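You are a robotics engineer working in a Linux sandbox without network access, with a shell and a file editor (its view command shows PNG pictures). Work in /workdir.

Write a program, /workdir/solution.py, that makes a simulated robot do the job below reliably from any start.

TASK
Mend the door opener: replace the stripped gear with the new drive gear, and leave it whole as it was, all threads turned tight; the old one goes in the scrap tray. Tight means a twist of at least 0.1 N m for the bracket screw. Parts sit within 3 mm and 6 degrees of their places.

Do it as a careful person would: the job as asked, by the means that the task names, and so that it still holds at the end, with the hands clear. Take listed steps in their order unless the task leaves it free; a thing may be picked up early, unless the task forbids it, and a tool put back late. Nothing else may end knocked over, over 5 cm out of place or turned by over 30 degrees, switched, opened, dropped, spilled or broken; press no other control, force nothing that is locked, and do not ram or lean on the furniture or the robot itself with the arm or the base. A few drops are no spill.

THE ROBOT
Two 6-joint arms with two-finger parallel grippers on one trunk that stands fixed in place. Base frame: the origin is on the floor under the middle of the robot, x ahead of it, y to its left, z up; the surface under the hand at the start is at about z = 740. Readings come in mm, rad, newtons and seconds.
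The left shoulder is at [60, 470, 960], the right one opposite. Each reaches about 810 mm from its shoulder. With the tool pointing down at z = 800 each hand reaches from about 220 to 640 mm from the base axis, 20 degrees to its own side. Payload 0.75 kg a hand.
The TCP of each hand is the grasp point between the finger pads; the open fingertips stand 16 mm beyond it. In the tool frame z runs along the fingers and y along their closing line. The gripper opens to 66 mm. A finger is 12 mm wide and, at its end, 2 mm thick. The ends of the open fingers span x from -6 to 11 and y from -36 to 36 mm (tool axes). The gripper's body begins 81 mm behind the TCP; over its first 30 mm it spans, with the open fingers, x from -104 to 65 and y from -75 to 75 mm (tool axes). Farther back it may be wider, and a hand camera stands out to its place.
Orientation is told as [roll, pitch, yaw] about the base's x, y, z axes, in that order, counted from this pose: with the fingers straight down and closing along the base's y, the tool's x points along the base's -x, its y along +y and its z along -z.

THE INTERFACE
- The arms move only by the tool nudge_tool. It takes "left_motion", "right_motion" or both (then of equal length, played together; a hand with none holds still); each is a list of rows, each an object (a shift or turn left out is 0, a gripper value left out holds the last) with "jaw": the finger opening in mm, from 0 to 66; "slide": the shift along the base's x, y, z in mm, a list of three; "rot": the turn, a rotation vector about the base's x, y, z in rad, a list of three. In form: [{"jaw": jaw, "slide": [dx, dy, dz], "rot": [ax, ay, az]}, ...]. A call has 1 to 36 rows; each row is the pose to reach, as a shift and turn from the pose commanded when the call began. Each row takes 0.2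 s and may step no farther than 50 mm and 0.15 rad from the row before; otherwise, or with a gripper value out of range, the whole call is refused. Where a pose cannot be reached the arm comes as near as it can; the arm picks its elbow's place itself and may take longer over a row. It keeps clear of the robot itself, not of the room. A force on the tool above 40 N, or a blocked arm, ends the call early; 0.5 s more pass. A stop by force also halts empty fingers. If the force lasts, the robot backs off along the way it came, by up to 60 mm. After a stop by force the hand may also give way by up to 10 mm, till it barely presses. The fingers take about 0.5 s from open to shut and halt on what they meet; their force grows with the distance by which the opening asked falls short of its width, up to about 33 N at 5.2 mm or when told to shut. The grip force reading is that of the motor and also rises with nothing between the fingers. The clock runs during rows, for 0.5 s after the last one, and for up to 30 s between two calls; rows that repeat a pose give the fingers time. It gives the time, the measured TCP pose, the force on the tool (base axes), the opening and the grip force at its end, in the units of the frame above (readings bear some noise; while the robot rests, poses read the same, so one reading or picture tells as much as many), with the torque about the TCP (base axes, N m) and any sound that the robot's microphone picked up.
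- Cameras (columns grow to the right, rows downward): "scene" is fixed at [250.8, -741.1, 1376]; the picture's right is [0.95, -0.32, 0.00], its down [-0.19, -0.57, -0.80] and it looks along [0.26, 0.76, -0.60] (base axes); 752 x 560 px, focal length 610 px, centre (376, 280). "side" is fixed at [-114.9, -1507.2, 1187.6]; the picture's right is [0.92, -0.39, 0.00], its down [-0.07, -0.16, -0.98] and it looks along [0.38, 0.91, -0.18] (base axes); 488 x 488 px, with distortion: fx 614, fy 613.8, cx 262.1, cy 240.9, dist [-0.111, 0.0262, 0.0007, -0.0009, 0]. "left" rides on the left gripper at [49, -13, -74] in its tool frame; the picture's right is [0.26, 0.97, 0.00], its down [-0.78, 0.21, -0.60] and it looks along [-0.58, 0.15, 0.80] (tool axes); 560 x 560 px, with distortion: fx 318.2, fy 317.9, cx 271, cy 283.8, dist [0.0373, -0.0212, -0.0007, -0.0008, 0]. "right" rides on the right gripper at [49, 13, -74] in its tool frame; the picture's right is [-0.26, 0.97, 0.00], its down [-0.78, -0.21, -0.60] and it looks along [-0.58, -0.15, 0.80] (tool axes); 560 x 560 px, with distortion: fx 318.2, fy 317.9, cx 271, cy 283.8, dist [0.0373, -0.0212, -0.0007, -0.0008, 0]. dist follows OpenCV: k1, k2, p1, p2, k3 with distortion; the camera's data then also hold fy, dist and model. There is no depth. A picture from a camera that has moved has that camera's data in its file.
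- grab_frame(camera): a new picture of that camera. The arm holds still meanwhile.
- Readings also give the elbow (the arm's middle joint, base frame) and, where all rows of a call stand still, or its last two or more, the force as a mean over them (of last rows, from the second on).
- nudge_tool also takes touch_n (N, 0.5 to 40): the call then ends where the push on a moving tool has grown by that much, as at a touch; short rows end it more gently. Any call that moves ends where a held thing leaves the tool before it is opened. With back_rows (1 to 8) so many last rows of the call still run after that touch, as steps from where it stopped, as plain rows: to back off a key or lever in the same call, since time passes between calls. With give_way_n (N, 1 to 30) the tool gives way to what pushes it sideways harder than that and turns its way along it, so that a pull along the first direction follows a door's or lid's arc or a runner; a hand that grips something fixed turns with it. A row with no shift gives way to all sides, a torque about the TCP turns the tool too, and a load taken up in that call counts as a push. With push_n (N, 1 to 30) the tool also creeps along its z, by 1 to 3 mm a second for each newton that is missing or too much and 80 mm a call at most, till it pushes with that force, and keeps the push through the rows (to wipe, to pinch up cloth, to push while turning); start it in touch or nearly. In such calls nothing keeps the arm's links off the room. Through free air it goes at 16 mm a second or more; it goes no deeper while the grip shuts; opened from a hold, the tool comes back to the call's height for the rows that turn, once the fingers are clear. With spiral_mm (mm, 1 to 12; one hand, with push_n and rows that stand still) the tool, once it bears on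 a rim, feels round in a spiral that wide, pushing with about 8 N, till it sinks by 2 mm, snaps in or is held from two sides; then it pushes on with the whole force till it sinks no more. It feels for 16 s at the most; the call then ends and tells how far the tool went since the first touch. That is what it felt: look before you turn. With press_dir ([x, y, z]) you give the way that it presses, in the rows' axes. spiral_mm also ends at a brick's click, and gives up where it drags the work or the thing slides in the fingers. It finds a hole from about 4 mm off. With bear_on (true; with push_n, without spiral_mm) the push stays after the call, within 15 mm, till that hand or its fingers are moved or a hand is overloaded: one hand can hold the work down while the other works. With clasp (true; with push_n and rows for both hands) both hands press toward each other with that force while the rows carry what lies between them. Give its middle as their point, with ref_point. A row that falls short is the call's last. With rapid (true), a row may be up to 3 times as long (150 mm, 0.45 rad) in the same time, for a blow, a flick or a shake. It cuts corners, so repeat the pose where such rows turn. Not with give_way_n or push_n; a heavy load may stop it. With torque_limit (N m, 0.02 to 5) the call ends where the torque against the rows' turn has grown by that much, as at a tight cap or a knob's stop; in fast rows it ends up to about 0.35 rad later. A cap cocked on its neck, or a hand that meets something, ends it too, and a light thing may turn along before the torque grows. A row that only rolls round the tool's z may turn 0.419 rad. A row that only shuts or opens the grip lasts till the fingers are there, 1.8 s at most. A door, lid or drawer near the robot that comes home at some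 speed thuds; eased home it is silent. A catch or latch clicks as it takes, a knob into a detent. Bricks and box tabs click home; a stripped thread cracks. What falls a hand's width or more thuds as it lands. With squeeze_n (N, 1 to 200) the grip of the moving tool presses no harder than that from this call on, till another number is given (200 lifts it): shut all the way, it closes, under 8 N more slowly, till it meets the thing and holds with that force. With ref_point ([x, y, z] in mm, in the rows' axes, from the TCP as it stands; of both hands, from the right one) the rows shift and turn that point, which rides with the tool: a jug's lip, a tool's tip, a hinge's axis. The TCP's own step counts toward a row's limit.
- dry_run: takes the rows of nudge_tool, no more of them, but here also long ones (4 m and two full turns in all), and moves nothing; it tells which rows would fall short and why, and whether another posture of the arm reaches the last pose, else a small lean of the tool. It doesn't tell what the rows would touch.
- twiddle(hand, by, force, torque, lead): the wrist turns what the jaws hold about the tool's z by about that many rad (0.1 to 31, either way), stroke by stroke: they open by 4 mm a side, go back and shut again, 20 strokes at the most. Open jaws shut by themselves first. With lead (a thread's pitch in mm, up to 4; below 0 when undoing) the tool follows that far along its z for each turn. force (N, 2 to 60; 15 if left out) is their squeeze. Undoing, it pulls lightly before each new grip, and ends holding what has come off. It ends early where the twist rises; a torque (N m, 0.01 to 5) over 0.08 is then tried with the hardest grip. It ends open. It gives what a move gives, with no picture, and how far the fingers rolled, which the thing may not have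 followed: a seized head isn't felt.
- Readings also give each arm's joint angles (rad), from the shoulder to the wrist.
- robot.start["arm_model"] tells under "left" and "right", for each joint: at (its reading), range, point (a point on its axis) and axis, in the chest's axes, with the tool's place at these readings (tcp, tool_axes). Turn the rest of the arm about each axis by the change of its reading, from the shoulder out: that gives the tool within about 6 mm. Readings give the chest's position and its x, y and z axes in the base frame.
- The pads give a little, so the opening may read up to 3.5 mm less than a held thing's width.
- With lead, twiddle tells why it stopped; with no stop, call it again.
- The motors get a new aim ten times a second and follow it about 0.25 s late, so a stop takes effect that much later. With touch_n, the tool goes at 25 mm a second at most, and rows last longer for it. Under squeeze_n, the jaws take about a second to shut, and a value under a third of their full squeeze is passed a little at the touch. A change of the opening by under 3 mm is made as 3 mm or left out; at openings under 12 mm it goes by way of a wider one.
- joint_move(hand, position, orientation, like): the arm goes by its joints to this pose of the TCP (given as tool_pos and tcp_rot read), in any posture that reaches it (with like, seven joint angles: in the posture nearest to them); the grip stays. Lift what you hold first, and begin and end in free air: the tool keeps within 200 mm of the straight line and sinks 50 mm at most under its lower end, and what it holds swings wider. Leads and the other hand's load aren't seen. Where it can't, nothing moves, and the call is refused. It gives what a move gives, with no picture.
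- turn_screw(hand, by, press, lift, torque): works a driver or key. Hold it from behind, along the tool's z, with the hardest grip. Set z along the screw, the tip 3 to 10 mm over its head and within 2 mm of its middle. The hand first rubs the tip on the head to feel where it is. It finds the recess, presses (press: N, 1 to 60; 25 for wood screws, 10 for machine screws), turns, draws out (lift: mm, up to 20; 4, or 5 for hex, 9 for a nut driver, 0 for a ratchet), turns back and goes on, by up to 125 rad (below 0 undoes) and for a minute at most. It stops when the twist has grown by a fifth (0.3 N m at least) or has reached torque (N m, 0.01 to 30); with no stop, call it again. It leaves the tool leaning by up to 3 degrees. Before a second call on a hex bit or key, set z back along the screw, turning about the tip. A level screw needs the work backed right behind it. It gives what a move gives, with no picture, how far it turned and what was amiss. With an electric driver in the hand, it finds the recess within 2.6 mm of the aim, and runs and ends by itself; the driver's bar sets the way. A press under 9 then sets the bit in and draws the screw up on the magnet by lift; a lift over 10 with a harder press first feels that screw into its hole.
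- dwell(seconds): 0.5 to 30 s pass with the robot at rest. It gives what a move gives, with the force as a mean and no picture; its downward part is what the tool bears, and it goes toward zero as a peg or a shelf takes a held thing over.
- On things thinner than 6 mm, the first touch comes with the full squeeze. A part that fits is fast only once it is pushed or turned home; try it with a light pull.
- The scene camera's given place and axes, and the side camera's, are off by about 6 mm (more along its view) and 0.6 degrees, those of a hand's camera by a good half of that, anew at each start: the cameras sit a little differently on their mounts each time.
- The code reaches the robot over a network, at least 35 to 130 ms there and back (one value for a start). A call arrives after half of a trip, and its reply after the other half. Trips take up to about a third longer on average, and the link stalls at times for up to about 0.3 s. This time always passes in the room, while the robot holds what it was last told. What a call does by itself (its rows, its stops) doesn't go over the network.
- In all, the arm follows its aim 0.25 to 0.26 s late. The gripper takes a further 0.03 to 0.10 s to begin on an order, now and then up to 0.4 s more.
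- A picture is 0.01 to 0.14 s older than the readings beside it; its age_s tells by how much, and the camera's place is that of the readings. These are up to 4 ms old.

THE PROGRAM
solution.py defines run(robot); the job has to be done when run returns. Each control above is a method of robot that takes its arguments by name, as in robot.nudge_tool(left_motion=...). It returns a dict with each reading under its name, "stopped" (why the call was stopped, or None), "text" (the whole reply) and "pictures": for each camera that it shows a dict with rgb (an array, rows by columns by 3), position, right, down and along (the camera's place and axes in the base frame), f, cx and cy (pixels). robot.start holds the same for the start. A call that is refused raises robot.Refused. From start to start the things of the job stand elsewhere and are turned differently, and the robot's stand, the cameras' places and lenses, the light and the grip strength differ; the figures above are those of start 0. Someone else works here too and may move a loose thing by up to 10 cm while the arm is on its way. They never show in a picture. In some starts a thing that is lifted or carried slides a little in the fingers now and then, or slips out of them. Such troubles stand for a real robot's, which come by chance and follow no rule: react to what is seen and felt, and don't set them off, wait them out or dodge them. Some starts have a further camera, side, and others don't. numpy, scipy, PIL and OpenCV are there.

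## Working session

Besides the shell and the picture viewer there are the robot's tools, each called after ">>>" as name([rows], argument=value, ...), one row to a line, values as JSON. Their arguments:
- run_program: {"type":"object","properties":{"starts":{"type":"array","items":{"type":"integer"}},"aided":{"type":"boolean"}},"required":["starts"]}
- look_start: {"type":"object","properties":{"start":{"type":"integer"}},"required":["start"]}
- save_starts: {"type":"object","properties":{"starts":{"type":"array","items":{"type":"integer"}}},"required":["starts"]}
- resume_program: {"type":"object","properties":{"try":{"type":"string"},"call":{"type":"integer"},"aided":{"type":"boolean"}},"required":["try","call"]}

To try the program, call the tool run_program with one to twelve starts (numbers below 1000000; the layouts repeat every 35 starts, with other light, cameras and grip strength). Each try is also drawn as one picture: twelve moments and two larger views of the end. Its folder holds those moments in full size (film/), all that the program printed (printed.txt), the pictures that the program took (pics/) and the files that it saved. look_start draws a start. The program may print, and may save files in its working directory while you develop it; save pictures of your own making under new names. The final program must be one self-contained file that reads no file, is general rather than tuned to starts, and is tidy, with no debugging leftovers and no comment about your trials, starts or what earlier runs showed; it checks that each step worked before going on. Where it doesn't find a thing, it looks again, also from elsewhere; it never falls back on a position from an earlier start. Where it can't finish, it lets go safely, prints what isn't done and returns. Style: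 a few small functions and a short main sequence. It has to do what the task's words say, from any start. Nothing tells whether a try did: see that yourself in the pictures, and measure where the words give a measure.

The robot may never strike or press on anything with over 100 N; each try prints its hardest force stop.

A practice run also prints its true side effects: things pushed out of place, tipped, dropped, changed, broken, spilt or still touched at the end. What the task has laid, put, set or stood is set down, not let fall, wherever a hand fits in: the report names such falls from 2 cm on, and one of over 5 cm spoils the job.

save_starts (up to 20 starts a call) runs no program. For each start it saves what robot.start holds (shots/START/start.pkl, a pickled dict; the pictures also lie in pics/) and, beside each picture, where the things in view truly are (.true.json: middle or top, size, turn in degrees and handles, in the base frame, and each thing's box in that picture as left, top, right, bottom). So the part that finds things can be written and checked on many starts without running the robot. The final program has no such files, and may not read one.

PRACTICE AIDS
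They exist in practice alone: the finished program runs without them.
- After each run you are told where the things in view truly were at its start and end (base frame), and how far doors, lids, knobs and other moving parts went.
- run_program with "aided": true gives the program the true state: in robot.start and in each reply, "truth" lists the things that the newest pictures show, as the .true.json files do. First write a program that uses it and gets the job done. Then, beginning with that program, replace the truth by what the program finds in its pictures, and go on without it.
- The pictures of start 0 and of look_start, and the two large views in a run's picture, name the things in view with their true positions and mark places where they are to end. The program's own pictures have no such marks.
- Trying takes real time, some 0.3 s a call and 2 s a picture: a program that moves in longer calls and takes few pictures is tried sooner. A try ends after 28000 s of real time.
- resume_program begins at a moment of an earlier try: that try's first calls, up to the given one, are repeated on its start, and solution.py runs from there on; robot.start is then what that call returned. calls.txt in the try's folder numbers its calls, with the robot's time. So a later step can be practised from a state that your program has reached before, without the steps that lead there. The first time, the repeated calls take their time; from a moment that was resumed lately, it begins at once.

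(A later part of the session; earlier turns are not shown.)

```bash
cd /workdir/dev; cat p/b_things.py p/c_arm.py
```

```text
# ---------------------------------------------------------------- the things
# Each frame has its origin in the middle of the thing's underside; the opener's lies under its shaft.

PLATE = np.vstack([
    line((-60.3, -90, 18), (-60.3, 200, 18), (-1, 0, 0), BLUE, 2),
    line((-60, -90.1, 18), (105, -90.1, 18), (0, -1, 0), BLUE, 2, 4),
    line((-60, 200.9, 18), (105, 200.9, 18), (0, 1, 0), BLUE, 2, 4),
    line((105.1, -90, 48.7), (105.1, 120, 48.7), (1, 0, 0), BLUE),
    line((-75.5, -105, 13), (-75.5, 216, 13), (-1, 0, 0), WOOD, 0, 6),
    line((-75, -105.4, 13), (119, -105.4, 13), (0, -1, 0), WOOD, 0, 6),
    line((-75, 216.3, 13), (119, 216.3, 13), (0, 1, 0), WOOD, 0, 6)])
BRACKET = oblong(20, 72, 3.5, BLUE, 3.5, step=2)
BRACKET = BRACKET[abs(BRACKET[:, 1]) > 43]
POSTS = np.vstack([ring(3, 71, -LIGHT, n=12, at=(0, y)) for y in (-58, 58)])
SCREWS = {'left': (0, 58, 77.5), 'right': (0, -58, 77.5)}
HEAD = ring(5.4, 0, -BLUE, n=16)
FITTINGS = np.vstack([ring(13, 85, -BLUE), *(placed(HEAD, pose(p)) for p in SCREWS.values())])
HOLE = ring(4.5, 0, -LIGHT, n=16)
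PINCH = np.array([2., 0, 10])
HOLSTER = pose((0, -60, 5))


class Thing:
    """What a thing looks like, how it is held, and where it is."""
    grain, bridge, turns, phases, sure, shown, play = .1, 6, 2, (0,), .6, .5, .14
    detail, standoff, T, held, misses, fell, askew = None, 15, None, None, 0, False, False

    def __init__(self, name, size, edges, colour, mark, **more):
        self.name, self.edges, self.colour, self.mark = name, edges, colour, np.array(mark)
        x, y, z = np.array(size) / [2, 2, 1]
        self.patch, self.height, self.boxes, self.round = size[:2], z, [(-x, -y, 0, x, y, z)], x == y
        self.hull = turned((x, 0), (x, z / 2), (x / 2, z)) if self.round else list(itertools.product((-x, x), (-y, y), (0, z)))
        self.bulk = np.array([(a * x, b * y, 0) for a in (-1, 0, 1) for b in (-1, -.5, 0, .5, 1)
                              if not self.round or a * a + b * b < 1.3])
        self.__dict__.update(more)

    def fit(self, view, T, shift, tilt, reaches=(10, 7, 5, 3, 2, 2), axes=np.eye(3), height=0):
        """The pose near T that fits best, and how well. Shift and tilt are the doubts along and about the axes."""
        edges, grain = self.detail if self.detail and max(shift) < 5 else (self.edges, self.grain)
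        view, axes = view.coarser(T[:3, 3], grain), np.kron(np.eye(2), axes)
        doubt = axes @ spread(*shift, *tilt, .1) @ axes.T
        found, good, _ = best_fit(fit(view, edges, T @ level((0, 0, 0), phase), apply(T, UP * height), doubt,
                                      reaches=reaches) for phase in self.phases)
        if self.round:
            found = found @ level((0, 0, 0), -heading((inv(T) @ found)[:, 0]))
        return found, good * min(1, view.shows(lay(view, edges, found)[1]).mean() / self.shown)

    def guesses(self, view, z):
        """Poses at the height z that the patches of the thing's colour suggest."""
        for patch in view.patches(self.colour, z + self.mark[2], self.patch, self.bridge):
            for yaw in np.linspace(0, 2 * np.pi, 1 if self.round else self.turns, endpoint=False):
                T = patch @ level((0, 0, 0), yaw) @ pose(-self.mark)
                yield T if self.round else level(sweep(view, self.edges, T, 21, count=1)[0][:3, 3], heading(T[:, 0]))

    def search(self, view, z=TABLE, near=None, radius=np.inf):
        """The best fit of the thing, upright at the height z."""
        guesses = [T for T in self.guesses(view, z) if near is None or norm((T - near)[:2, 3]) < radius]
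        if near is not None:
            guesses = [T for T in guesses if self.round or T[:2, 0] @ near[:2, 0] > 0]
            guesses += [pose((x, y, 0)) @ near for x, y in ((0, 0), (18, 18), (18, -18), (-18, 18), (-18, -18))]
        return best_fit(self.fit(view, T, (20, 20, 6), (.02, .02)) for T in guesses)

    def aslant(self, view, near):
        """The best fit of the thing, tilted any way, about the level pose near."""
        tilts = [np.zeros(3), *.4 * ring(1, 0, LIGHT, n=8)[:, :3]]
        T, _ = best_fit(self.fit(view, near @ pose(R=turn(tilt)), (8, 8, 12), (.15, .15)) for tilt in tilts)
        return self.fit(view, T, (4, 4, 8), (.15, .15))

    def grips(self):
        """Poses of the hand in the frame of the thing: tilted more and more about the closing line."""
        ways = [(0, 1)] if self.round else [(side * np.pi / 2, sign) for side in (-1, 1) for sign in (-1, 1)]
        return [pose(UP * max(self.pinch, 4 if self.fell else -9), pointing(yaw, sign * tilt)) @ pose(-PINCH)
                for yaw, sign in ways for tilt in np.arange(0, .6 if self.round else .36, .07)]


def make_things():
    bore = ring(6.3, 30, -LIGHT, n=12)
    gear = dict(mark=(0, 0, 12), grain=1.5, seat=34, pinch=22, width=28.4,
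                detail=(np.vstack([bore, ring(28.2, 13.5, -LIGHT, n=32)]), .6))
    holes = [ring(3.2, 70, -LIGHT, n=8, at=(0, y)) for y in (5, 55)]
    return dict(
        opener=Thing('opener', (40, 144, 0), np.vstack([PLATE, placed(BRACKET, pose(UP * 72))]), blue, (0, 0, 77),
                     bridge=70, sure=.5,
                     boxes=[(-76, -106, 0, 119, 217, 20), (98, -90, 0, 108, 200, 50), (0, 85, 0, 90, 200, 92),
                            (-55, 95, 0, -5, 195, 55), (-22, -72, 0, 22, 72, 82), (-25, -25, 0, 25, 25, 119)]),
        cap=Thing('shaft cap', (25, 25, 17), ring(11.45, 17, RED, 17), red, (0, 0, 12),
                  grain=.5, seat=102, pinch=11, width=22.4),
        sprocket=Thing('sprocket', (48, 48, 17), toothed(20, 25.7, 12, 4, DARK, 4), grey, (0, 0, 3),
                       grain=.6, phases=(0, .13, .26, .39), seat=85, pinch=11.5, width=22.4),
        bracket=Thing('bracket', (40, 144, 14), BRACKET, blue, (0, 0, 5),
                      grain=.4, bridge=30, play=.02, seat=72, pinch=-1, width=39.8,
                      detail=(np.vstack([BRACKET, ring(12.9, 12.3, -BLUE, n=48)]), .4)),
        old=Thing('stripped gear', (71, 71, 30), ring(34, 13, WOOD, 13, 48), yellow, **gear),
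        new=Thing('new gear', (71, 71, 30), np.vstack([bore, ring(34, 13, WHITE, 13, 48)]), white, **gear),
        tray=Thing('scrap tray', (110, 130, 28), oblong(55, 65, 28, RED, 28, 14), red, (0, 0, 20), grain=1.5, turns=1,
                   shown=.4, standoff=130),
        block=Thing('screwdriver block', (70, 162, 70), np.vstack([oblong(35, 81, 70, PALE, 0, 3), *holes]), yellow,
                    (0, -60, 197), patch=(34, 34), turns=24, grain=1, sure=.7, shown=.9),
        driver=Thing('screwdriver', (44, 44, 207), None, yellow, (0, 0, 195), width=24, play=.1,
                     bulk=np.outer(np.arange(0, 200, 20), UP), hull=turned((10, 97), (16, 110), (16, 135))))
# ---------------------------------------------------------------- the arms

TIPS = np.array([3.5, 0, 16])
FINGERS = np.array([(2, 28, 8, 9), (2, -28, 8, 9), (2, 0, 8, 9), (0, 38, -30, 22), (0, -38, -30, 22)], float)
BODY = np.array([(0, 50, -85, 28), (0, -50, -85, 28), (47, 0, -84, 25), (-80, 0, -105, 28), (-45, 0, -110, 28),
                 (0, 0, -135, 45), (0, 0, -195, 42)], float)


def finger_outline(gap):
    parts = []
    for s in (-1, 1):
        near, far = np.array([8.9, s * (gap / 2 + 1.3), 16]), np.array([-1.2, s * gap / 2, 16])
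        back, flank = np.array([-14.7, s * 4.1, -40]), np.array([4., s * 9.05, -20])
        parts += [line(far + [1, 0, 0], far + [9, 0, 0], (0, -s, 0), -LIGHT, 0, .5),
                  line(far + .05 * back, far + .9 * back, (0, -s, 0), -LIGHT, 0, 2.5),
                  line(near + .1 * flank, near + .8 * flank, (1, 0, .5), -LIGHT, 0, 1.6)]
    return np.vstack(parts)


def finger_bulk(gap, side):
    corners = np.array([(-1.2, 0, 16), (8.9, 0, 16), (8.9, 1.5, 16), (-27, 7, -55), (17, 7, -55), (18, 24, -30),
                        (-20, 40, -45)])
    return (corners + [0, gap / 2, 0]) * [1, side, 1]


class Arm:
    """An arm's model, that model's errors as learnt from pictures, and the arm's moves."""
    JOINTS = [0, 1, 3, 4, 5, 6]
    FRICTION = np.array([.003, .015, .003, .002, .002, .002])
    SLACK = np.array([0, 0, .35, .4, .8, 0])  # the share of a joint's lag that it makes up once the arm moves
    REACH, LOWEST = 592, 1.2

    def __init__(self, bench, name):
        self.bench, self.name, self.side = bench, name, 1 if name == 'left' else -1
        model, chest = bench.now['arm_model'][name], np.array(bench.now['chest position'])
        self.zero, axes, points = (np.array(model[key])[self.JOINTS] for key in ('at', 'axis', 'point'))
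        self.axes, self.points = axes / norm(axes, axis=1)[:, None], points + chest
        self.rest = pose(model['tcp'] + chest, turn(turn_of(np.transpose(model['tool_axes']))))
        self.shoulder = self.points[1]
        self.picture = bench.now['pictures'][name]
        self.mount = inv(self.reading()) @ View(self.picture).T
        self.bias, self.doubt = np.zeros(9), spread(.02, .04, .04, .06, .05, .02, 10, 10, 4)
        self.sag, self.seen_at = np.array([0, .018, .006, 0, 0, 0]), self.joints()
        self.aim, self.load = None, None
        self.home = pose((300, 400 * self.side, 1060), pointing(0))

    def get(self, key):
        return np.array(self.bench.now[f'{self.name}_{key}'])

    def joints(self):
        return self.get('joint angles')[self.JOINTS]

    def wrist(self):
        return self.joints()[5] * np.sign(self.axes[5] @ self.rest[:3, 2])

    def reading(self):
        return pose(self.get('tool_pos'), Rotation.from_euler('xyz', self.get('tcp_rot')).as_matrix() @ DOWN)

    def forward(self, q):
        """The model's tool pose and Jacobian at the joint angles q."""
        T, axes, points = np.eye(4), [], []
        for axis, point, R in zip(self.axes, self.points, turn(self.axes * (q - self.zero)[:, None])):
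            axes.append(T[:3, :3] @ axis)
            points.append(apply(T, point))
            T = T @ pose(point - R @ point, R)
        T = T @ self.rest
        return T, np.vstack([np.cross(axes, T[:3, 3] - points).T, np.transpose(axes)])

    def reading_at(self, q):
        return self.forward(q)[0] @ inv(self.forward(self.joints())[0]) @ self.reading()

    @staticmethod
    def without(J, joint, gap):
        """The turns of the other joints that close the gap; the tool's lean gives way."""
        weight = np.array([1, 1, 1, 30, 30, 30.])
        return np.linalg.lstsq(np.delete(J, joint, 1) * weight[:, None], gap * weight, rcond=None)[0]

    def joints_at(self, reading, q):
        T = reading @ inv(self.reading()) @ self.forward(self.joints())[0]
        for _ in range(60):
            now, J = self.forward(q)
            d = np.linalg.solve(J, gap_to(now, T))
            if q[2] + d[2] < .1:
                d = np.insert(self.without(J, 2, gap_to(now, T) - J[:, 2] * (.1 - q[2])), 2, .1 - q[2])
            q = q + d / max(1., abs(d).max() / .3)
            if abs(d).max() < 1e-5:
                break
        return q

    def true(self, q=None):
        """Where the tool really is at the joint readings q."""
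        return pose(self.bias[6:]) @ self.reading_at((self.joints() if q is None else q) + self.bias[:6])

    def solve(self, T, q, shoulder=None):
        """Joint readings near q for the true pose T, if need be with the shoulder's angle given."""
        q = self.joints_at(pose(-self.bias[6:]) @ T, q + self.bias[:6]) - self.bias[:6]
        if shoulder is not None or q[1] > self.LOWEST:
            q[1] = shoulder or self.LOWEST
            for _ in range(4):
                q += np.insert(self.without(self.forward(q + self.bias[:6])[1], 1, gap_to(self.true(q), T)), 1, 0)
        return q

    # seeing

    def calibrate(self, least):
        """Correct the camera's mount from the outline of the fingers."""
        view, E = View(self.bench.picture(self.name), self.mount), finger_outline(self.get('finger_gap'))
        T, good, _ = best_fit(fit(view, E, np.eye(4), PINCH, spread(5, 5, 5, .005, .005, .005), pose(p), (7, 5, 3, 2, 2), 4)
                              for p in itertools.product(range(-10, 11, 4), repeat=3))
        say('calibrate', self.name, T[:3, 3], good)  #D
        if good > least:
            self.mount = inv(T) @ self.mount
        return good > least

    def masked(self, tool, load):
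        """The last picture as a view from this pose of the tool, less what the fingers and the load hide."""
        view = View(self.picture, tool @ self.mount)
        for side in (-1, 1):
            view = view.without(apply(tool, finger_bulk(self.get('finger_gap'), side)))
        return view.without(apply(tool @ load.held, load.hull)) if load else view

    def view(self, of_load=False):
        """A new picture. Where it shows the opener, that corrects the arm's model."""
        self.picture, where = self.bench.picture(self.name), self.bench.opener.T
        blur = np.inf if where is None else self.locate(self.masked(self.true(), self.load), self.bench.landmarks(), where)
        view = self.masked(self.true(), None if of_load else self.load)
        view.located, view.sharp = blur < np.inf, blur < 1.2
        self.bench.note(self, view)  #D
        return view

    def locate(self, view, E, where):
        """Correct the model from the outline E, known to stand at where. Gives the doubt left about the hand's place."""
        q, tool = self.joints(), self.true()
        drift = .0005 + abs(q - self.seen_at)[[0, 1, 2, 2, 2, 5]] * [.012, .012, .012, .012, .012, .0024]
        doubt = self.doubt + spread(*drift, .2, .2, .2)
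        H = np.hstack([self.forward(q + self.bias[:6])[1], np.eye(6)[:, :3]])
        S = H @ doubt @ H.T + spread(.1, .1, .1, .001, .001, .001)
        guesses = sweep(view, E, where, 60, 3, 4) if np.trace(S[:3, :3]) > 16 else []
        T, good, left = best_fit(fit(view, E, where, tool[:3, 3], S, guess) for guess in guesses + [where])
        target, gain = where @ inv(T) @ tool, doubt @ H.T @ inv(S)
        say('  locate', self.name, gap_to(tool, target)[:3], np.degrees(gap_to(tool, target)[3:]), good, np.sqrt(np.diag(left))[:3])  #D
        if good < min(.42 + .015 * norm((target - tool)[:3, 3]), .75):
            return np.inf
        for _ in range(3):
            self.bias = self.bias + gain @ gap_to(self.true(), target)
        self.doubt, self.seen_at = doubt - gain @ (S - left) @ gain.T, q
        return np.sqrt(np.diag(left)[:2].max())

    # planning

    def stretch(self, T):
        """From the shoulder to the wrist."""
        return T[:3, 3] - 200 * T[:3, 2] - self.shoulder

    def twist(self, T):
        """The hand's yaw, counted from the arm's own heading."""
        return heading(turn(-UP * heading(self.stretch(T))) @ np.cross(T[:3, 1], UP))

    def between(self, A, B, shares):
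        """Poses on the straight way from A to B, turning the way that the wrist can."""
        yaw = UP * (self.twist(B) - self.twist(A) + heading(self.stretch(B)) - heading(self.stretch(A)))
        rest = turn_of(turn(-yaw) @ B[:3, :3] @ A[:3, :3].T)
        return [pose(A[:3, 3] * (1 - s) + B[:3, 3] * s, turn(yaw * s) @ turn(rest * s) @ A[:3, :3]) for s in shares]

    def within_reach(self, T, spare=12):
        v = self.stretch(T)
        excess = 1 - np.sqrt((self.REACH - spare) ** 2 - v[2] ** 2) / norm(v[:2])
        return pose(-max(excess, 0) * v * [1, 1, 0]) @ T

    def clearance(self, T, whole=True):
        """How far the forearm and the hand stay from all things; if whole, also the fingers and their load."""
        v = self.stretch(T)
        rise = UP - v * v[2] / (v @ v)
        elbow = v / 2 + rise / norm(rise) * np.sqrt(max(303 ** 2 - v @ v / 4, 0))
        balls = np.vstack([BODY, FINGERS]) if whole else BODY
        if whole and self.load:
            balls = np.vstack([balls, np.pad(apply(self.load.held, self.load.bulk), ((0, 0), (0, 1)))])
        P = np.vstack([apply(T, balls[:, :3]), self.shoulder + np.linspace(v, elbow, 7)])
        return (self.bench.distance(P, self.load) - np.r_[balls[:, 3], np.full(7, 32)]).min()

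    def room(self, T, whole=True):
        return min(self.clearance(T, whole), 3 * (self.REACH - norm(self.stretch(T))), norm(T[:2, 3]) - 215)

    def over(self, T, least=30):
        """The lowest pose above T from which the hand can move sideways."""
        return next((raised(T, h) for h in range(least, 220, 5) if self.clearance(raised(T, h)) > 10), raised(T, least))

    def route(self, A, B):
        """The lowest clear way from A to B. It may be as tight as an end is, but only close to that end."""
        def lift(T):
            enough = min(15, *(room - 1 + .25 * norm((T - P)[:2, 3]) for P, room in ends))
            heights = np.arange(0, max(1120 - T[2, 3], 1), 8)
            return next((h for h in heights if self.clearance(self.within_reach(raised(T, h))) > enough), heights[-1])

        ends, d = [(T, self.clearance(T)) for T in (A, B)], gap_to(A, self.between(A, B, [.5])[0])
        poses = self.between(A, B, np.linspace(0, 1, 3 + int(norm(d[:3]) / 7 + norm(d[3:]) / .08)))
        lifts, corners = maximum_filter1d([lift(T) for T in poses], 3), [0]
        while corners[-1] < len(poses) - 1:
            rises = lifts[corners[-1] + 1:] - lifts[corners[-1]]
            corners.append(len(poses) - 1 - np.argmax((rises / np.arange(1, len(rises) + 1))[::-1]))
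        say('  route', self.name, A[:3, 3].round(), [raised(poses[k], lifts[k])[:3, 3].round() for k in corners if lifts[k]], B[:3, 3].round())  #D
        return [self.within_reach(raised(poses[k], lifts[k])) for k in corners if lifts[k]] + [B]

    # moving

    def sync(self):
        """Command the pose that the arm is in, so that the commanded pose is known."""
        self.aim = self.reading_at(self.joints() - self.sag)
        self.bench.call('joint_move', hand=self.name, position=self.aim[:3, 3].tolist(),
                        orientation=Rotation.from_matrix(self.aim[:3, :3] @ DOWN).as_euler('xyz').tolist(),
                        like=np.insert(self.joints(), 2, 0).tolist())

    def send(self, steps, jaw=None, **options):
        """Play shifts and turns from the commanded pose. Tells whether they ran to their end."""
        grip = {} if jaw is None else {'jaw': jaw}
        rows = [dict(slide=d[:3].tolist(), rot=d[3:].tolist(), **grip) for d in steps]
        reply = self.bench.call('nudge_tool', **{self.name + '_motion': rows}, **options)
        stopped = reply['stopped'] or 'out of reach' in reply['text']
        self.aim = moved(self.aim, steps[-1])
        if stopped:
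            say('STOPPED', stopped, self.true()[:3, 3], self.get('finger_gap'))  #D
            self.sync()
        return not stopped

    def go(self, T, step=25., stiff=False, free=True, bear=0.):
        """Move straight to the true pose T, leading each joint by its sag and friction, and the shoulder by bear."""
        start, now = self.joints(), self.true()
        half = self.between(now, T, [.5])[0]
        bend = abs(self.solve(T, start)[2] - start[2])
        n = 1 + int(max(norm(gap_to(now, T)[:3]) / step, norm(gap_to(now, half)[3:]) / .055, bend / .06))
        shares = np.r_[.5, 1:n, n - .3, n - .08, n] / n if n > 1 else [1]
        aims, q, way = [], start, np.zeros(6)
        for P in self.between(now, T, shares):
            last, q = q, self.solve(P, q, start[1] if stiff else None)
            way = np.clip(way + (q - last) / .004, -1, 1)
            aims.append(self.reading_at(q - self.sag + self.FRICTION * way + [0, bear, 0, 0, 0, 0]))
        if not self.follow(aims + aims[-1:]):
            return False
        if free:
            off = self.joints() - self.joints_at(self.aim, self.joints())
            slid = (abs(way) == 1) & ((self.joints() - start) * way > .005)
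            seen = np.where(slid, off + self.FRICTION * way, np.clip(self.sag, off - self.FRICTION, off + self.FRICTION))
            self.sag = self.sag + .3 * (seen - self.sag)
        return True

    def follow(self, aims):
        d = gap_to(self.aim, aims[0])
        n = int(max(norm(d[:3]) / 45, norm(d[3:]) / .14)) + 1
        aims = [moved(self.aim, d * k / n) for k in range(1, n)] + aims
        return all(self.send([gap_to(self.aim, A) for A in aims[k:k + 24]]) for k in range(0, len(aims), 24))

    def settle(self, T, tolerance=1., tries=3):
        for _ in range(tries):
            d = gap_to(self.true(), T)
            if norm(d[:3] * [1, 1, .6]) > tolerance or norm(d[3:]) > .025:
                self.go(T, stiff=abs(self.solve(T, self.joints())[1] - self.joints()[1]) < .015)

    def travel(self, T):
        """Go to T round all that is known to stand in the way. The other arm makes room first."""
        for arm in self.bench.arms:
            if arm is not self and arm.true()[1, 3] * arm.side < 350:
                arm.travel_alone(arm.home)
        self.bench.working = self
        self.travel_alone(T)

    def travel_alone(self, T):
        for stop in self.route(self.true(), T):
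            if not self.go(stop, 25 if self.load else 35):
                raise Missed(f'the {self.name} arm was stopped on its way')

    def roll(self, angle, wait=0, sink=0, **options):
        """Wait so many rows, bear down, and turn the hand while the wrist keeps the fingertips in place."""
        steps, wrist = [np.zeros(6)] * wait, apply(self.aim, (0, 0, -200))
        for a in np.linspace(0, angle, int(abs(angle) / .4) + 2):
            T = self.aim @ level((0, 0, 0), a)
            swing = np.cross(apply(T, TIPS) - wrist, apply(self.aim, TIPS) - wrist) / 216 ** 2
            steps.append(gap_to(self.aim, raised(about(wrist, swing) @ T, -sink)))
        return self.send(steps, **options)

    def jaw(self, gap, rows=2, **options):
        return self.send([np.zeros(6)] * rows, gap, **options)

    def holds(self):
        return self.get('finger_gap') > self.load.width - 6

    def check_grip(self):
        if not self.holds():
            raise Missed(f'the {self.load.name} is not in the hand')

    def land(self, point, goal, clear, depth, tolerance=.5):
        """Sink by the shoulder alone while the wrist steers a point of the hand over the goal.

        The point stays clear above the goal until it is centred; then it is led to that depth below it.
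        """
        for left in range(20, -1, -1):
            q, tool, step = self.joints(), self.true(), np.zeros(6)
            J, aim = self.forward(q + self.bias[:6])[1], self.joints_at(self.aim, q)
            J = J[:3] + np.cross(J[3:].T, tool[:3, :3] @ point).T
            miss = goal - apply(tool, point) + np.r_[J[:2] @ (self.SLACK * (q - aim - self.sag)), 0]
            say('    land', -miss)  #D
            centred = bool(not left or norm(miss[:2]) < tolerance and -miss[2] < clear + 1.5)
            step[1] = (miss[2] - depth if centred else np.clip(miss[2] + clear, -4, 0)) / J[2, 1]
            step[3:5] = np.linalg.solve(J[:2, 3:5], miss[:2] - .7 * J[:2, 1] * step[1] if centred else .8 * miss[:2])
            self.follow([self.reading_at(aim + step * share) for share in (.25, .5, .75) * centred + (1, 1, 1)])
            if self.load:
                self.check_grip()
            if centred:
                say('    landed', apply(self.true(), point) - goal, self.get('ft_force'), 20 - left)  #D
                return

    def rock(self, width):
        y = self.true()[:3, 1]
        self.send([np.r_[width * (np.cross(y, UP) * np.sin(a) + .4 * y * np.sin(2 * a)),
                         self.load.play * (UP * np.sin(2 * a) + .3 * y * np.sin(3 * a))]
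                   for a in np.linspace(0, 2 * np.pi, 17)[1:]])

    def ease(self, T, way, rocks=6):
        """Go up (way 1) or down to T in short steps, and rock the load where it binds. Tells whether it got there."""
        stalls, left = 0, way * (T - self.true())[2, 3]
        while left > 4.5 and stalls <= rocks and self.holds():
            self.go(raised(T, -way * max(left - 14, -3)), 5, free=False)
            say('   ease', gap_to(T, self.true())[:3], self.get('ft_force'))  #D
            if way * (T - self.true())[2, 3] > max(left - 4, 4.5):
                stalls += 1
                if stalls <= rocks:
                    self.rock(2 + .7 * stalls)
                    say('    rock', gap_to(T, self.true())[:3], self.get('ft_force'))  #D
            left = way * (T - self.true())[2, 3]
        self.check_grip()
        return left < 4.5

    def seek(self, T):
        """Push the load lightly down to T, feeling round for the way where it bears on a rim. Gives the way left."""
        stalls, left = 0, np.inf
        while left > 4.5 and stalls < 3 and self.get('finger_gap') > self.load.width - 2.5:
            reply = self.bench.call('nudge_tool', **{self.name + '_motion': [{}, {}]}, push_n=6, spiral_mm=5,
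                                    press_dir=[0, 0, -1])
            say('   seek', gap_to(T, self.true())[:3], self.get('ft_force'), str(reply['stopped'])[29:90], reply.get('heard'))  #D
            self.sync()
            self.check_grip()
            left, was = (self.true() - T)[2, 3], left
            stalls += left > was - 4
        return left

    def press(self, T, force):
        """Push down in small steps until the tool bears that force, something snaps home, or it is well below T."""
        for _ in range(force):
            if self.get('ft_force')[2] > force or 'snap' in self.bench.heard or (T - self.true())[2, 3] > 4:
                break
            self.send([np.r_[-3 * UP, 0, 0, 0]])
```

```bash
cd /workdir/dev; cat p/d_bench.py p/e_move.py
```

```text
# ---------------------------------------------------------------- the bench

PLATFORM = 180, 838


class Bench:
    """The robot, the things before it, and the bare table as far as it has been seen."""

    def __init__(self, robot):
        self.robot, self.now, self.things = robot, robot.start, make_things()
        self.__dict__.update(self.things)
        self.left, self.right = self.arms = Arm(self, 'left'), Arm(self, 'right')
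        self.working, self.heard, self.table = self.right, '', np.zeros(MAP.shape[:2], bool)

    def call(self, name, **arguments):
        reply = getattr(self.robot, name)(**arguments)
        if 'left_tool_pos' in reply:
            self.now, self.heard = reply, f"{self.heard} {reply.get('heard', '')}".strip()
        return reply

    def picture(self, camera):
        self.call('dwell', seconds=.5)
        return self.call('grab_frame', camera=camera)['pictures'][camera]

    def distance(self, P, *ignored):
        """How far the points P are from the nearest thing, or from the robot's own platform."""
        least = norm(np.maximum(P[:, ::2] - PLATFORM, 0), axis=1)
        for thing in self.things.values():
            if thing.T is not None and thing not in ignored:
                p = ((P - thing.T[:3, 3]) @ thing.T[:3, :3])[:, None]
                low, high = np.hsplit(np.array(thing.boxes), 2)
                d = np.maximum(low - p, p - high)
                least = np.minimum(least, (norm(np.maximum(d, 0), axis=2) + np.minimum(d.max(2), 0)).min(1))
        return least

    def nearest(self, T):
        return min(self.arms, key=lambda arm: norm(T[:3, 3] - arm.shoulder))

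    def holder(self):
        return next((arm for arm in self.arms if arm.load), None)

    def on_shaft(self, T):
        return norm((T - self.opener.T)[:2, 3]) < 8 and T[2, 3] > TABLE + 25

    def seat(self, part):
        return raised(self.opener.T, part.seat)

    def landmarks(self):
        """The opener's outline: with the bracket while that is on, and its fittings while the screwdriver is out."""
        if any(arm.load is self.driver for arm in self.arms):
            return np.vstack([self.opener.edges, FITTINGS])
        return self.opener.edges if self.bracket.T is not None and self.on_shaft(self.bracket.T) else np.vstack([PLATE, POSTS])

    def scene(self):
        view = View(self.picture('scene'))
        self.note(None, view)  #D
        return view

    def lookouts(self, thing):
        """Pictures from ever more places, those nearest to the thing's last place first."""
        yield self.scene()
        places = [(arm, pose((x, y * arm.side, 1050), pointing(0, tilt)))
                  for y in (260, 130, 400) for arm in self.arms[::-1] for x, tilt in ((270, 0), (350, .4))]
        if thing.T is not None:
            places.sort(key=lambda place: abs(place[1][1, 3] - thing.T[1, 3]))
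        for arm, T in places:
            arm.travel(T)
            yield arm.view()
            yield self.scene()

    def past_opener(self, view):
        """The view less all that the opener hides."""
        for box in self.opener.boxes if self.opener.T is not None else ():
            view = view.without(apply(self.opener.T, list(itertools.product(*zip(box[:3], box[3:])))))
        return view

    def search(self, thing, view, heights):
        """The best fit of a thing that stands at one of these heights over the table."""
        self.map_table(view)
        tries = [(self.past_opener(view), TABLE), *((view, TABLE + z) for z in heights)]
        T, good, z = best_fit((*thing.search(seen, z), z) for seen, z in tries)
        say('find', thing.name, None if T is None else T[:3, 3], good)  #D
        return None if T is None else raised(flat(T), z - T[2, 3]), good

    def find(self, thing, views=(), heights=(0,)):
        """Find a thing in these views or else in new ones, with a closer look at whatever is much like it."""
        for group in itertools.chain([views], zip(self.lookouts(thing))):
            T, good = best_fit(self.search(thing, view, heights) for view in group)
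            if .25 < good < thing.sure:
                arm, x, y = self.nearest(T), *T[:2, 3]
                arm.travel(arm.within_reach(pose((max(x - 40, 260), y, 1030), pointing(0))))
                T, good = self.search(thing, arm.view(), heights)
            if good >= thing.sure:
                thing.T = T
                return
        raise Failed(f'the {thing.name} was not found')

    def map_table(self, view):
        self.table |= cv2.morphologyEx(brown(*view.plan(TABLE)).astype(np.uint8), cv2.MORPH_CLOSE, np.ones((7, 7))) > 0


def orient(bench, arm):
    """Fit an arm's model to the opener from high above it. Gives that view."""
    arm.doubt = arm.doubt + spread(*[.005] * 6, 2, 2, 2)
    for shift in ((-50, 0, 290), (-90, 40, 290), (-30, -40, 290), (-70, 0, 290)):
        arm.travel(arm.within_reach(pose(apply(bench.opener.T, shift) + [0, 30 * arm.side, 0], pointing(0))))
        view = arm.view()
        if view.located:
            return view
    raise Failed(f'the {arm.name} hand does not see the opener')


def survey(bench):
    """Find all things, and fit each arm's model to the opener."""
    views = [View(bench.now['pictures']['scene'])]
    for arm in bench.arms:
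        arm.sync()
        arm.go(pose([*arm.true()[:2, 3], arm.home[2, 3]], pointing(0)), 35)
        for x, y, least in ((0, 0, .9), (80, 0, .85), (40, 70, .8), (40, -70, .7)):
            arm.go(pose((x, y, 0)) @ arm.home, 35)
            if arm.calibrate(least):
                break
        else:
            raise Failed(f'the {arm.name} camera does not see its fingers')
    views.append(bench.scene())
    bench.find(bench.opener, views)
    for part in (bench.cap, bench.sprocket, bench.bracket, bench.old):
        part.T = bench.seat(part)
    for arm in bench.arms:
        views.insert(0, orient(bench, arm))
    for view in views:
        bench.map_table(view)
    for thing in (bench.block, bench.tray, bench.new):
        bench.find(thing, views)
    bench.driver.T = bench.block.T @ HOLSTER
# ---------------------------------------------------------------- choosing a grip and a place

def stance(arm, part, grip, T, any_yaw):
    """The cost of holding a part at T with this grip, and the part's pose at the best yaw."""
    bench, best = arm.bench, (np.inf, T)
    ahead = heading(T[:3, 3] - arm.shoulder) - heading(-grip[:, 0])
    lift = TABLE + 130 - T[2, 3] if bench.on_shaft(T) else 40
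    for option in [spun(T, ahead + yaw) for yaw in sorted(np.arange(-5, 6) * .35, key=abs)] if any_yaw else [T]:
        hand = option @ grip
        cost = 50 * lean(hand) + 4 * arm.twist(hand) ** 2 + .3 * max(norm(arm.stretch(hand)) - 565, 0)
        if cost < best[0] and abs(arm.twist(hand)) < 2.3 and norm(arm.stretch(raised(hand, lift))) < arm.REACH:
            room = min(arm.room(hand, False), arm.room(raised(hand, lift), False))
            if not bench.on_shaft(T) and not part.round:
                room = min(room, bench.distance(apply(option, part.bulk - UP * 15), part, bench.sprocket).min() - 8)
            best = min(best, (cost + 2 * max(15 - room, 0) + 6 * max(3 - room, 0), option), key=first)
    return best


def holds(bench, part, goal=None):
    """Ways to hold a part where it is, or at a goal: the cost, the arm, the grip and the part's pose."""
    if goal is None and part.T is None:
        return [(0, bench.holder(), part.grip, None)]
    pairs = [(bench.holder(), part.grip)] if part.T is None else itertools.product(bench.arms, part.grips())
    T, any_yaw = (part.T, part.round) if goal is None else (goal, part.round or not bench.on_shaft(goal))
    return [(cost, arm, grip, P) for arm, grip in pairs for cost, P in [stance(arm, part, grip, T, any_yaw)]]


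def free_spot(bench, part, *trips):
    """The cost and pose of the best bare place for the part.

    Each further trip to that place names a part, its height there, and the holds at the trip's other end.
    """
    inside = 2 * cv2.distanceTransform(bench.table.astype(np.uint8), cv2.DIST_L2, 3)[::6, ::6].ravel()
    P = np.c_[MAP[::6, ::6].reshape(-1, 2), np.full(len(inside), TABLE)]
    P = P[(inside > 42) & (bench.distance(P, part) > part.patch[0] / 2 + 20)]
    trips = [(thing, z, sorted(ways, key=first)) for thing, z, ways in [(part, 0, holds(bench, part)), *trips]]
    best = 1e5, None
    for p in sorted(P, key=lambda p: norm(p - bench.opener.T[:3, 3])):
        away = p - bench.opener.T[:3, 3]
        cost = norm(away) / 12 + max(away[0], 0) / 6 + sum(ways[0][0] for _, _, ways in trips)
        for thing, z, ways in trips:
            extra = np.inf
            for there, arm, grip, _ in ways:
                if there < ways[0][0] + min(extra, best[0] - cost, 30):
                    extra = min(extra, there - ways[0][0] + stance(arm, thing, grip, level(p + UP * z), True)[0])
            cost += min(extra, 1e6)
        best = min(best, (cost, level(p)), key=first)
    say('free spot', part.name, best[0], None if best[1] is None else best[1][:3, 3])  #D
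    return best


def choose(bench, part, goal):
    """The arm, the grip and the part's two poses for one trip to the goal, or to a stop on the way."""
    def cheapest(goal):
        return min(((a[0] + b[0], *a[1:], b[3]) for a, b in zip(holds(bench, part), holds(bench, part, goal))), key=first)

    cost, *way = cheapest(goal)
    if part.round and part.T is None and (cost > 90 or part.askew or part.misses % 3 == 0):
        cost, *way = cheapest(bare_place(bench, part))
    elif part.round and part.T is not None and cost > 50:
        relay, stop = free_spot(bench, part, (part, 0, holds(bench, part, goal)))
        if relay < cost - 10 and norm((stop - part.T)[:3, 3]) > 30:
            cost, *way = cheapest(stop)
    say('choose', part.name, way[0].name, 'cost', cost, 'tilt', np.degrees(lean(way[1])), *[f'{T[:3, 3].round()} {way[0].twist(T @ way[1]):.2f} {way[0].clearance(T @ way[1], False):.0f}' for T in way[2:] if T is not None])  #D
    if cost == np.inf:
        raise Failed(f'the {part.name} is out of reach')
    return way


def bare_place(bench, part, *riders):
    """A place on the table for a part, where the riders can later be laid on it."""
    _, place = free_spot(bench, part, *((rider, part.height, holds(bench, rider)) for rider in riders))
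    if place is None:
        raise Failed(f'there is no room for the {part.name}')
    return place
```

```bash
cd /workdir/dev; cat p/f_carry.py p/g_screws.py
```

```text
# ---------------------------------------------------------------- moving a part

SHAFT_TOP, LEDGES = 114.5, (0, 18, 50, 82)
SHIFTS = [(0, 0, 0), (0, 0, 0), (1.5, 0, 0), (-1.5, 0, 0), (0, 1.5, 0), (0, -1.5, 0)]


def spot_aslant(view, part, near, least):
    T, good = part.aslant(view, near)
    say('aslant', part.name, T[:3, 3], np.degrees(lean(T)), good)  #D
    if good > least:
        part.T = T
    return good > least


def spot(arm, part):
    """Look for the part close to where it should be, and note its place. Tells whether it was seen."""
    view, bench = arm.view(), arm.bench
    if bench.on_shaft(part.T):
        T, good = part.fit(view, part.T, (2, 2, 3), (.01, .01), (5, 3, 2, 2))
        say('spot on shaft', part.name, gap_to(part.T, T)[:3], np.degrees(gap_to(part.T, T)[3:]), good); tell(bench, part.name)  #D
        return view.located and good > .45 and norm(gap_to(part.T, T)[:3]) < 4
    T, good = part.search(view, part.T[2, 3], part.T, 130)
    say('spot', part.name, gap_to(part.T, T)[:3], np.degrees(gap_to(part.T, T)[3:]), good); tell(bench, part.name)  #D
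    if good > .48:
        part.T = flat(T) if lean(T) < .12 else T
    return part.fell and spot_aslant(view, part, flat(T), max(good + .12, .6)) or good > .48


def confirm(arm, thing):
    """Make sure that a thing is still about where it was. If not, find it and start over."""
    was = thing.T
    if not spot(arm, thing):
        if not arm.bench.on_shaft(was):
            arm.bench.find(thing)
        raise Missed(f'the {thing.name} is not where it was')
    if norm((thing.T - was)[:3, 3]) > 20 or abs(lean(thing.T) - lean(was)) > .15:
        raise Missed(f'the {thing.name} has moved')


def let_go(arm, place):
    part = arm.load
    arm.jaw(min(part.width + 20, 64))
    arm.load, part.T, part.fell, part.askew = None, place, False, False
    arm.go(arm.over(arm.true(), 40), 12, free=False)


def take(arm, part, grip, start):
    """Pinch the part and lift it clear."""
    arm.jaw(min(part.width + 24, 64), 1)
    arm.travel(arm.over(start @ grip, 40))
    confirm(arm, part)
    start = spun(part.T, heading(start[:, 0])) if part.round else part.T
    arm.settle(arm.over(start @ grip), 2)
    arm.go(raised(start @ grip, 2), 8)
    arm.settle(start @ grip, 1.3)
    arm.jaw(0, 3, squeeze_n=200)
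    say('pinched', part.name, gap_to(start @ grip, arm.true())[:3], arm.get('finger_gap'), arm.get('ft_force'))  #D
    arm.load, part.grip, part.held, part.places, part.T = part, grip, inv(arm.true()) @ start, [start], None
    part.held[1, 3] = 0
    if abs(arm.get('finger_gap') - part.width) > 3.2:
        let_go(arm, start)
        raise Missed(f'the {part.name} was not gripped well')
    if not arm.ease(raised(arm.over(start @ grip), 4), 1):
        arm.ease(start @ grip, -1)
        let_go(arm, start)
        raise Stuck(f'the {part.name} does not come up')


def in_hand(arm, part):
    """Note how the part sits in the fingers, in which it may have slid down or swung. Gives the view."""
    view, tool, best = arm.view(of_load=True), arm.true(), (None, 0.)
    axes = turn(UP * heading(np.cross(tool[:3, 1], UP)))
    for swing, slide in itertools.product((0, .15, -.15, .4, -.4), (0, 6, 12)):
        guess = tool @ pose(UP * slide) @ about(PINCH, [0, swing, 0]) @ part.held
        best = best_fit([best, part.fit(view, guess, (3, .7, 3), (.01, .07), axes=axes, height=max(part.pinch, 4))])
        if best[1] > .75:
            break
    T, good = best if best[1] else (tool @ part.held, 0.)  #D
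    say('in hand', part.name, gap_to(part.held, inv(tool) @ T)[:3], np.degrees(gap_to(part.held, inv(tool) @ T)[3:]), good, 'at', T[:3, 3], arm.get('finger_gap')); tell(arm.bench, part.name)  #D
    arm.check_grip()
    if best[1] > .45:
        part.held = inv(tool) @ best[0]
    part.askew = part.round and (best[1] < .45 or lean(part.grip @ part.held) > .22)
    return view


def peek(arm, goal, base):
    """Look past the load at the thing that it is to go on. Gives the goal as seen from there."""
    def fault(T):
        view = arm.masked(T, part)
        return norm(T - above) / 400 - view.shows(lay(view, base.edges, was)[1]).mean() - min(arm.room(T), 15) / 30

    part, was = arm.load, base.T
    above = raised(arm.over(goal @ part.grip), base.standoff)
    poses = [above @ pose((x, y, 0)) for x in (0, 30, 70, 110) for y in (-110, -80, -55, 55, 80, 110)]
    arm.travel(sorted(poses, key=fault)[part.misses % 4])
    say('peek', (inv(above) @ arm.true())[:3, 3], fault(arm.true()))  #D
    if base is arm.bench.opener:
        arm.view()
    else:
        confirm(arm, base)
    return pose((base.T - was)[:3, 3]) @ goal


def bring(arm, part, goal):
    """Hold the part over the goal. Gives the pose that the hand has when the part is there."""
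    bench, hand = arm.bench, goal @ part.grip
    arm.travel(arm.over(hand))
    part.places.insert(0, goal)
    if not in_hand(arm, part).sharp and bench.on_shaft(goal):
        peek(arm, goal, bench.opener)
        arm.travel(arm.over(hand))
        in_hand(arm, part)
    hand = pose(goal[:3, 3] - (hand @ part.held)[:3, 3]) @ hand if part.round else goal @ inv(part.held)
    arm.settle(arm.over(hand), 2)
    return hand


def slide_on(arm, part, hand):
    """Slide the part down the shaft and press it home. Tells whether it is there."""
    bench, snaps = arm.bench, part is arm.bench.cap
    bench.heard = ''
    if part.askew:
        return False
    arm.land(part.held[:3, 3], apply(bench.opener.T, UP * SHAFT_TOP) + SHIFTS[part.misses % 6], 5, 4)
    if arm.seek(hand) > 12:
        return False
    if snaps:
        in_hand(arm, part)
    if not part.askew:
        arm.press(hand, 25 if snaps else 7)
    return 'snap' in bench.heard or not snaps


def set_down(arm, part, hand):
    arm.ease(hand, -1, rocks=0)
    arm.press(raised(hand, -8), 7)
    return True


def put(arm, part, goal):
    """Bring the held part over the goal, lower it until it rests, and let go."""
    hand = bring(arm, part, goal)
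    down = (slide_on if arm.bench.on_shaft(goal) else set_down)(arm, part, hand)
    say('pressed', gap_to(hand, arm.true())[:3], arm.get('ft_force')); tell(arm.bench, part.name)  #D
    if not down or arm.true()[2, 3] > hand[2, 3] + 9:
        arm.go(arm.over(hand), 8, free=False)
        raise Missed(f'the {part.name} does not go down')
    let_go(arm, goal)
    confirm(arm, part)


def move(bench, part, goal, base=None):
    """Move a part to the goal, which may lie on a loose thing, in one trip or more."""
    for _ in range(3):
        arm, grip, start, end = choose(bench, part, goal)
        if start is not None:
            take(arm, part, grip, start)
        arrives = norm((end - goal)[:3, 3]) < 1
        put(arm, part, peek(arm, end, base) if arrives and base else end)
        if arrives:
            return
    raise Failed(f'the {part.name} could not be moved')


def track(arm, part):
    """Find a part that has fallen: in its place, caught aslant on the shaft, or wherever it has come to lie."""
    bench, part.fell = arm.bench, True
    top = raised(bench.opener.T, SHAFT_TOP - 8)
    for place in part.places:
        shaft = bench.on_shaft(place)
        part.T = bench.seat(part) if shaft else place
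        arm.travel(arm.over(level((top if shaft else place)[:3, 3], heading(place[:, 0])) @ part.grip, 40))
        if spot(arm, part) or shaft and spot_aslant(arm.view(), part, top, .6):
            return
    bench.find(part, heights=LEDGES)


def recover(bench):
    """After a miss: see where a lost load has gone, and fit the working arm to the opener afresh."""
    arm = bench.working
    part = arm.load
    if part:
        part.misses += 1
    if part and not arm.holds():
        arm.load = None
        arm.jaw(20)
        arm.go(raised(arm.true(), 25), free=False)
        arm.jaw(64)
        if part is bench.driver:
            part.T = bench.block.T @ HOLSTER
        else:
            track(arm, part)
    if bench.opener.T is not None and not (arm.load and part.misses % 2):
        orient(bench, arm)
# ---------------------------------------------------------------- turning a screw by hand

RISE, PITCH, STROKE = 6, 1, 2.8
LEAD = PITCH * STROKE / np.pi


def leaning(arm, p, angle):
    """The pose with the fingertips at p and the wrist at that angle, leaning outward no more than the reach needs."""
    poses = [pose(p, pointing(heading(p - arm.shoulder), tilt)) for tilt in np.arange(0, .3, .01)]
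    T = next((T for T in poses if norm(arm.stretch(T @ pose(-UP * TIPS))) < 584), poses[-1])
    return T @ level((0, 0, 0), angle) @ pose(-TIPS)


def visit(bench, name):
    """Bring the nearer hand over a screw. Gives that arm, and the place of the head when it is seated."""
    seated = apply(bench.opener.T, SCREWS[name])
    arm = bench.nearest(pose(seated))
    arm.jaw(30, 1)
    arm.travel(leaning(arm, seated + UP * 25, 0))
    arm.view()
    return arm, seated


def head_height(arm, seated):
    """How far a screw's head stands over its seat, as seen from two sides; None if it is not upright in its hole."""
    arm.jaw(30, 1)
    arm.go(leaning(arm, seated + UP * 25, arm.wrist()), free=False)
    for angles in ((-1.3, 1.3), (.8, -.8), (-1.7, .3)):
        T, doubt, seen = pose(seated + UP * RISE / 2), spread(1, 1, 4, .01, .01, .01), 0
        for angle in angles:
            arm.roll(angle - arm.wrist())
            view = arm.view()
            T, good, doubt = fit(view, HEAD, T, T[:3, 3], doubt + spread(.4, .4, .2, 0, 0, 0), reaches=(8, 5, 3, 2, 2))
            seen += view.located * good
            say('  head', T[:3, 3] - seated, good, view.located); tell(arm.bench, 'bracket screw')  #D
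        if seen > 1.4:
            return T[2, 3] - seated[2]


def stroke(arm, p, way, squeeze):
    """Pinch a head with the fingertips at p and roll it, inward if way is 1. Tells whether the pinch held."""
    arm.jaw(21, 1)
    arm.go(leaning(arm, p + UP * 16, arm.wrist()), free=False)
    arm.roll(-way * STROKE - arm.wrist())
    arm.go(leaning(arm, p + UP * 8, arm.wrist()), free=False)
    for _ in range(3):
        arm.land(TIPS, p, 4.5, 2, .8)
        if apply(arm.true(), TIPS)[2] < p[2] + 1.8:
            break
    a = apply(arm.true(), TIPS) - p  #D
    arm.roll(way * STROKE - arm.wrist(), wait=4, sink=3, jaw=0, squeeze_n=squeeze)
    say('  stroke', a, apply(arm.true(), TIPS) - p, arm.get('ft_force'), arm.get('finger_gap'))  #D
    if arm.get('finger_gap') < 8:
        arm.go(raised(arm.true(), 12), free=False)
    return arm.get('finger_gap') > 8


def spin(bench, name, way):
    """Run a screw in to its seat (way 1) or out of its thread (way -1) with the fingers.

    The head's height and the strokes so far tell how many are left; one more is added to be sure.
    """
    (arm, seated), gone, finished = visit(bench, name), 0, False
    for _ in range(10):
        height = head_height(arm, seated)
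        if height is None and way < 0:
            return
        if height is None:
            raise Missed(f'the {name} screw is not in its hole')
        left = max(height if way > 0 else RISE - min(height + .6, gone), 0)
        if left < 1.2 and finished:
            return
        strokes = 4 if left > 4.5 else int(left / LEAD) + 2
        squeezes = [(14 if left - k * LEAD > 1.5 else 9) if way > 0 else 14 if height > 2 else 200 for k in range(strokes)]
        held = next((k for k in range(strokes) if not stroke(arm, seated - UP, way, squeezes[k])), strokes)
        gone, finished = gone + held * LEAD, left <= 4.5 and (held == strokes or way > 0)
    raise Failed(f'the {name} screw does not turn')
```

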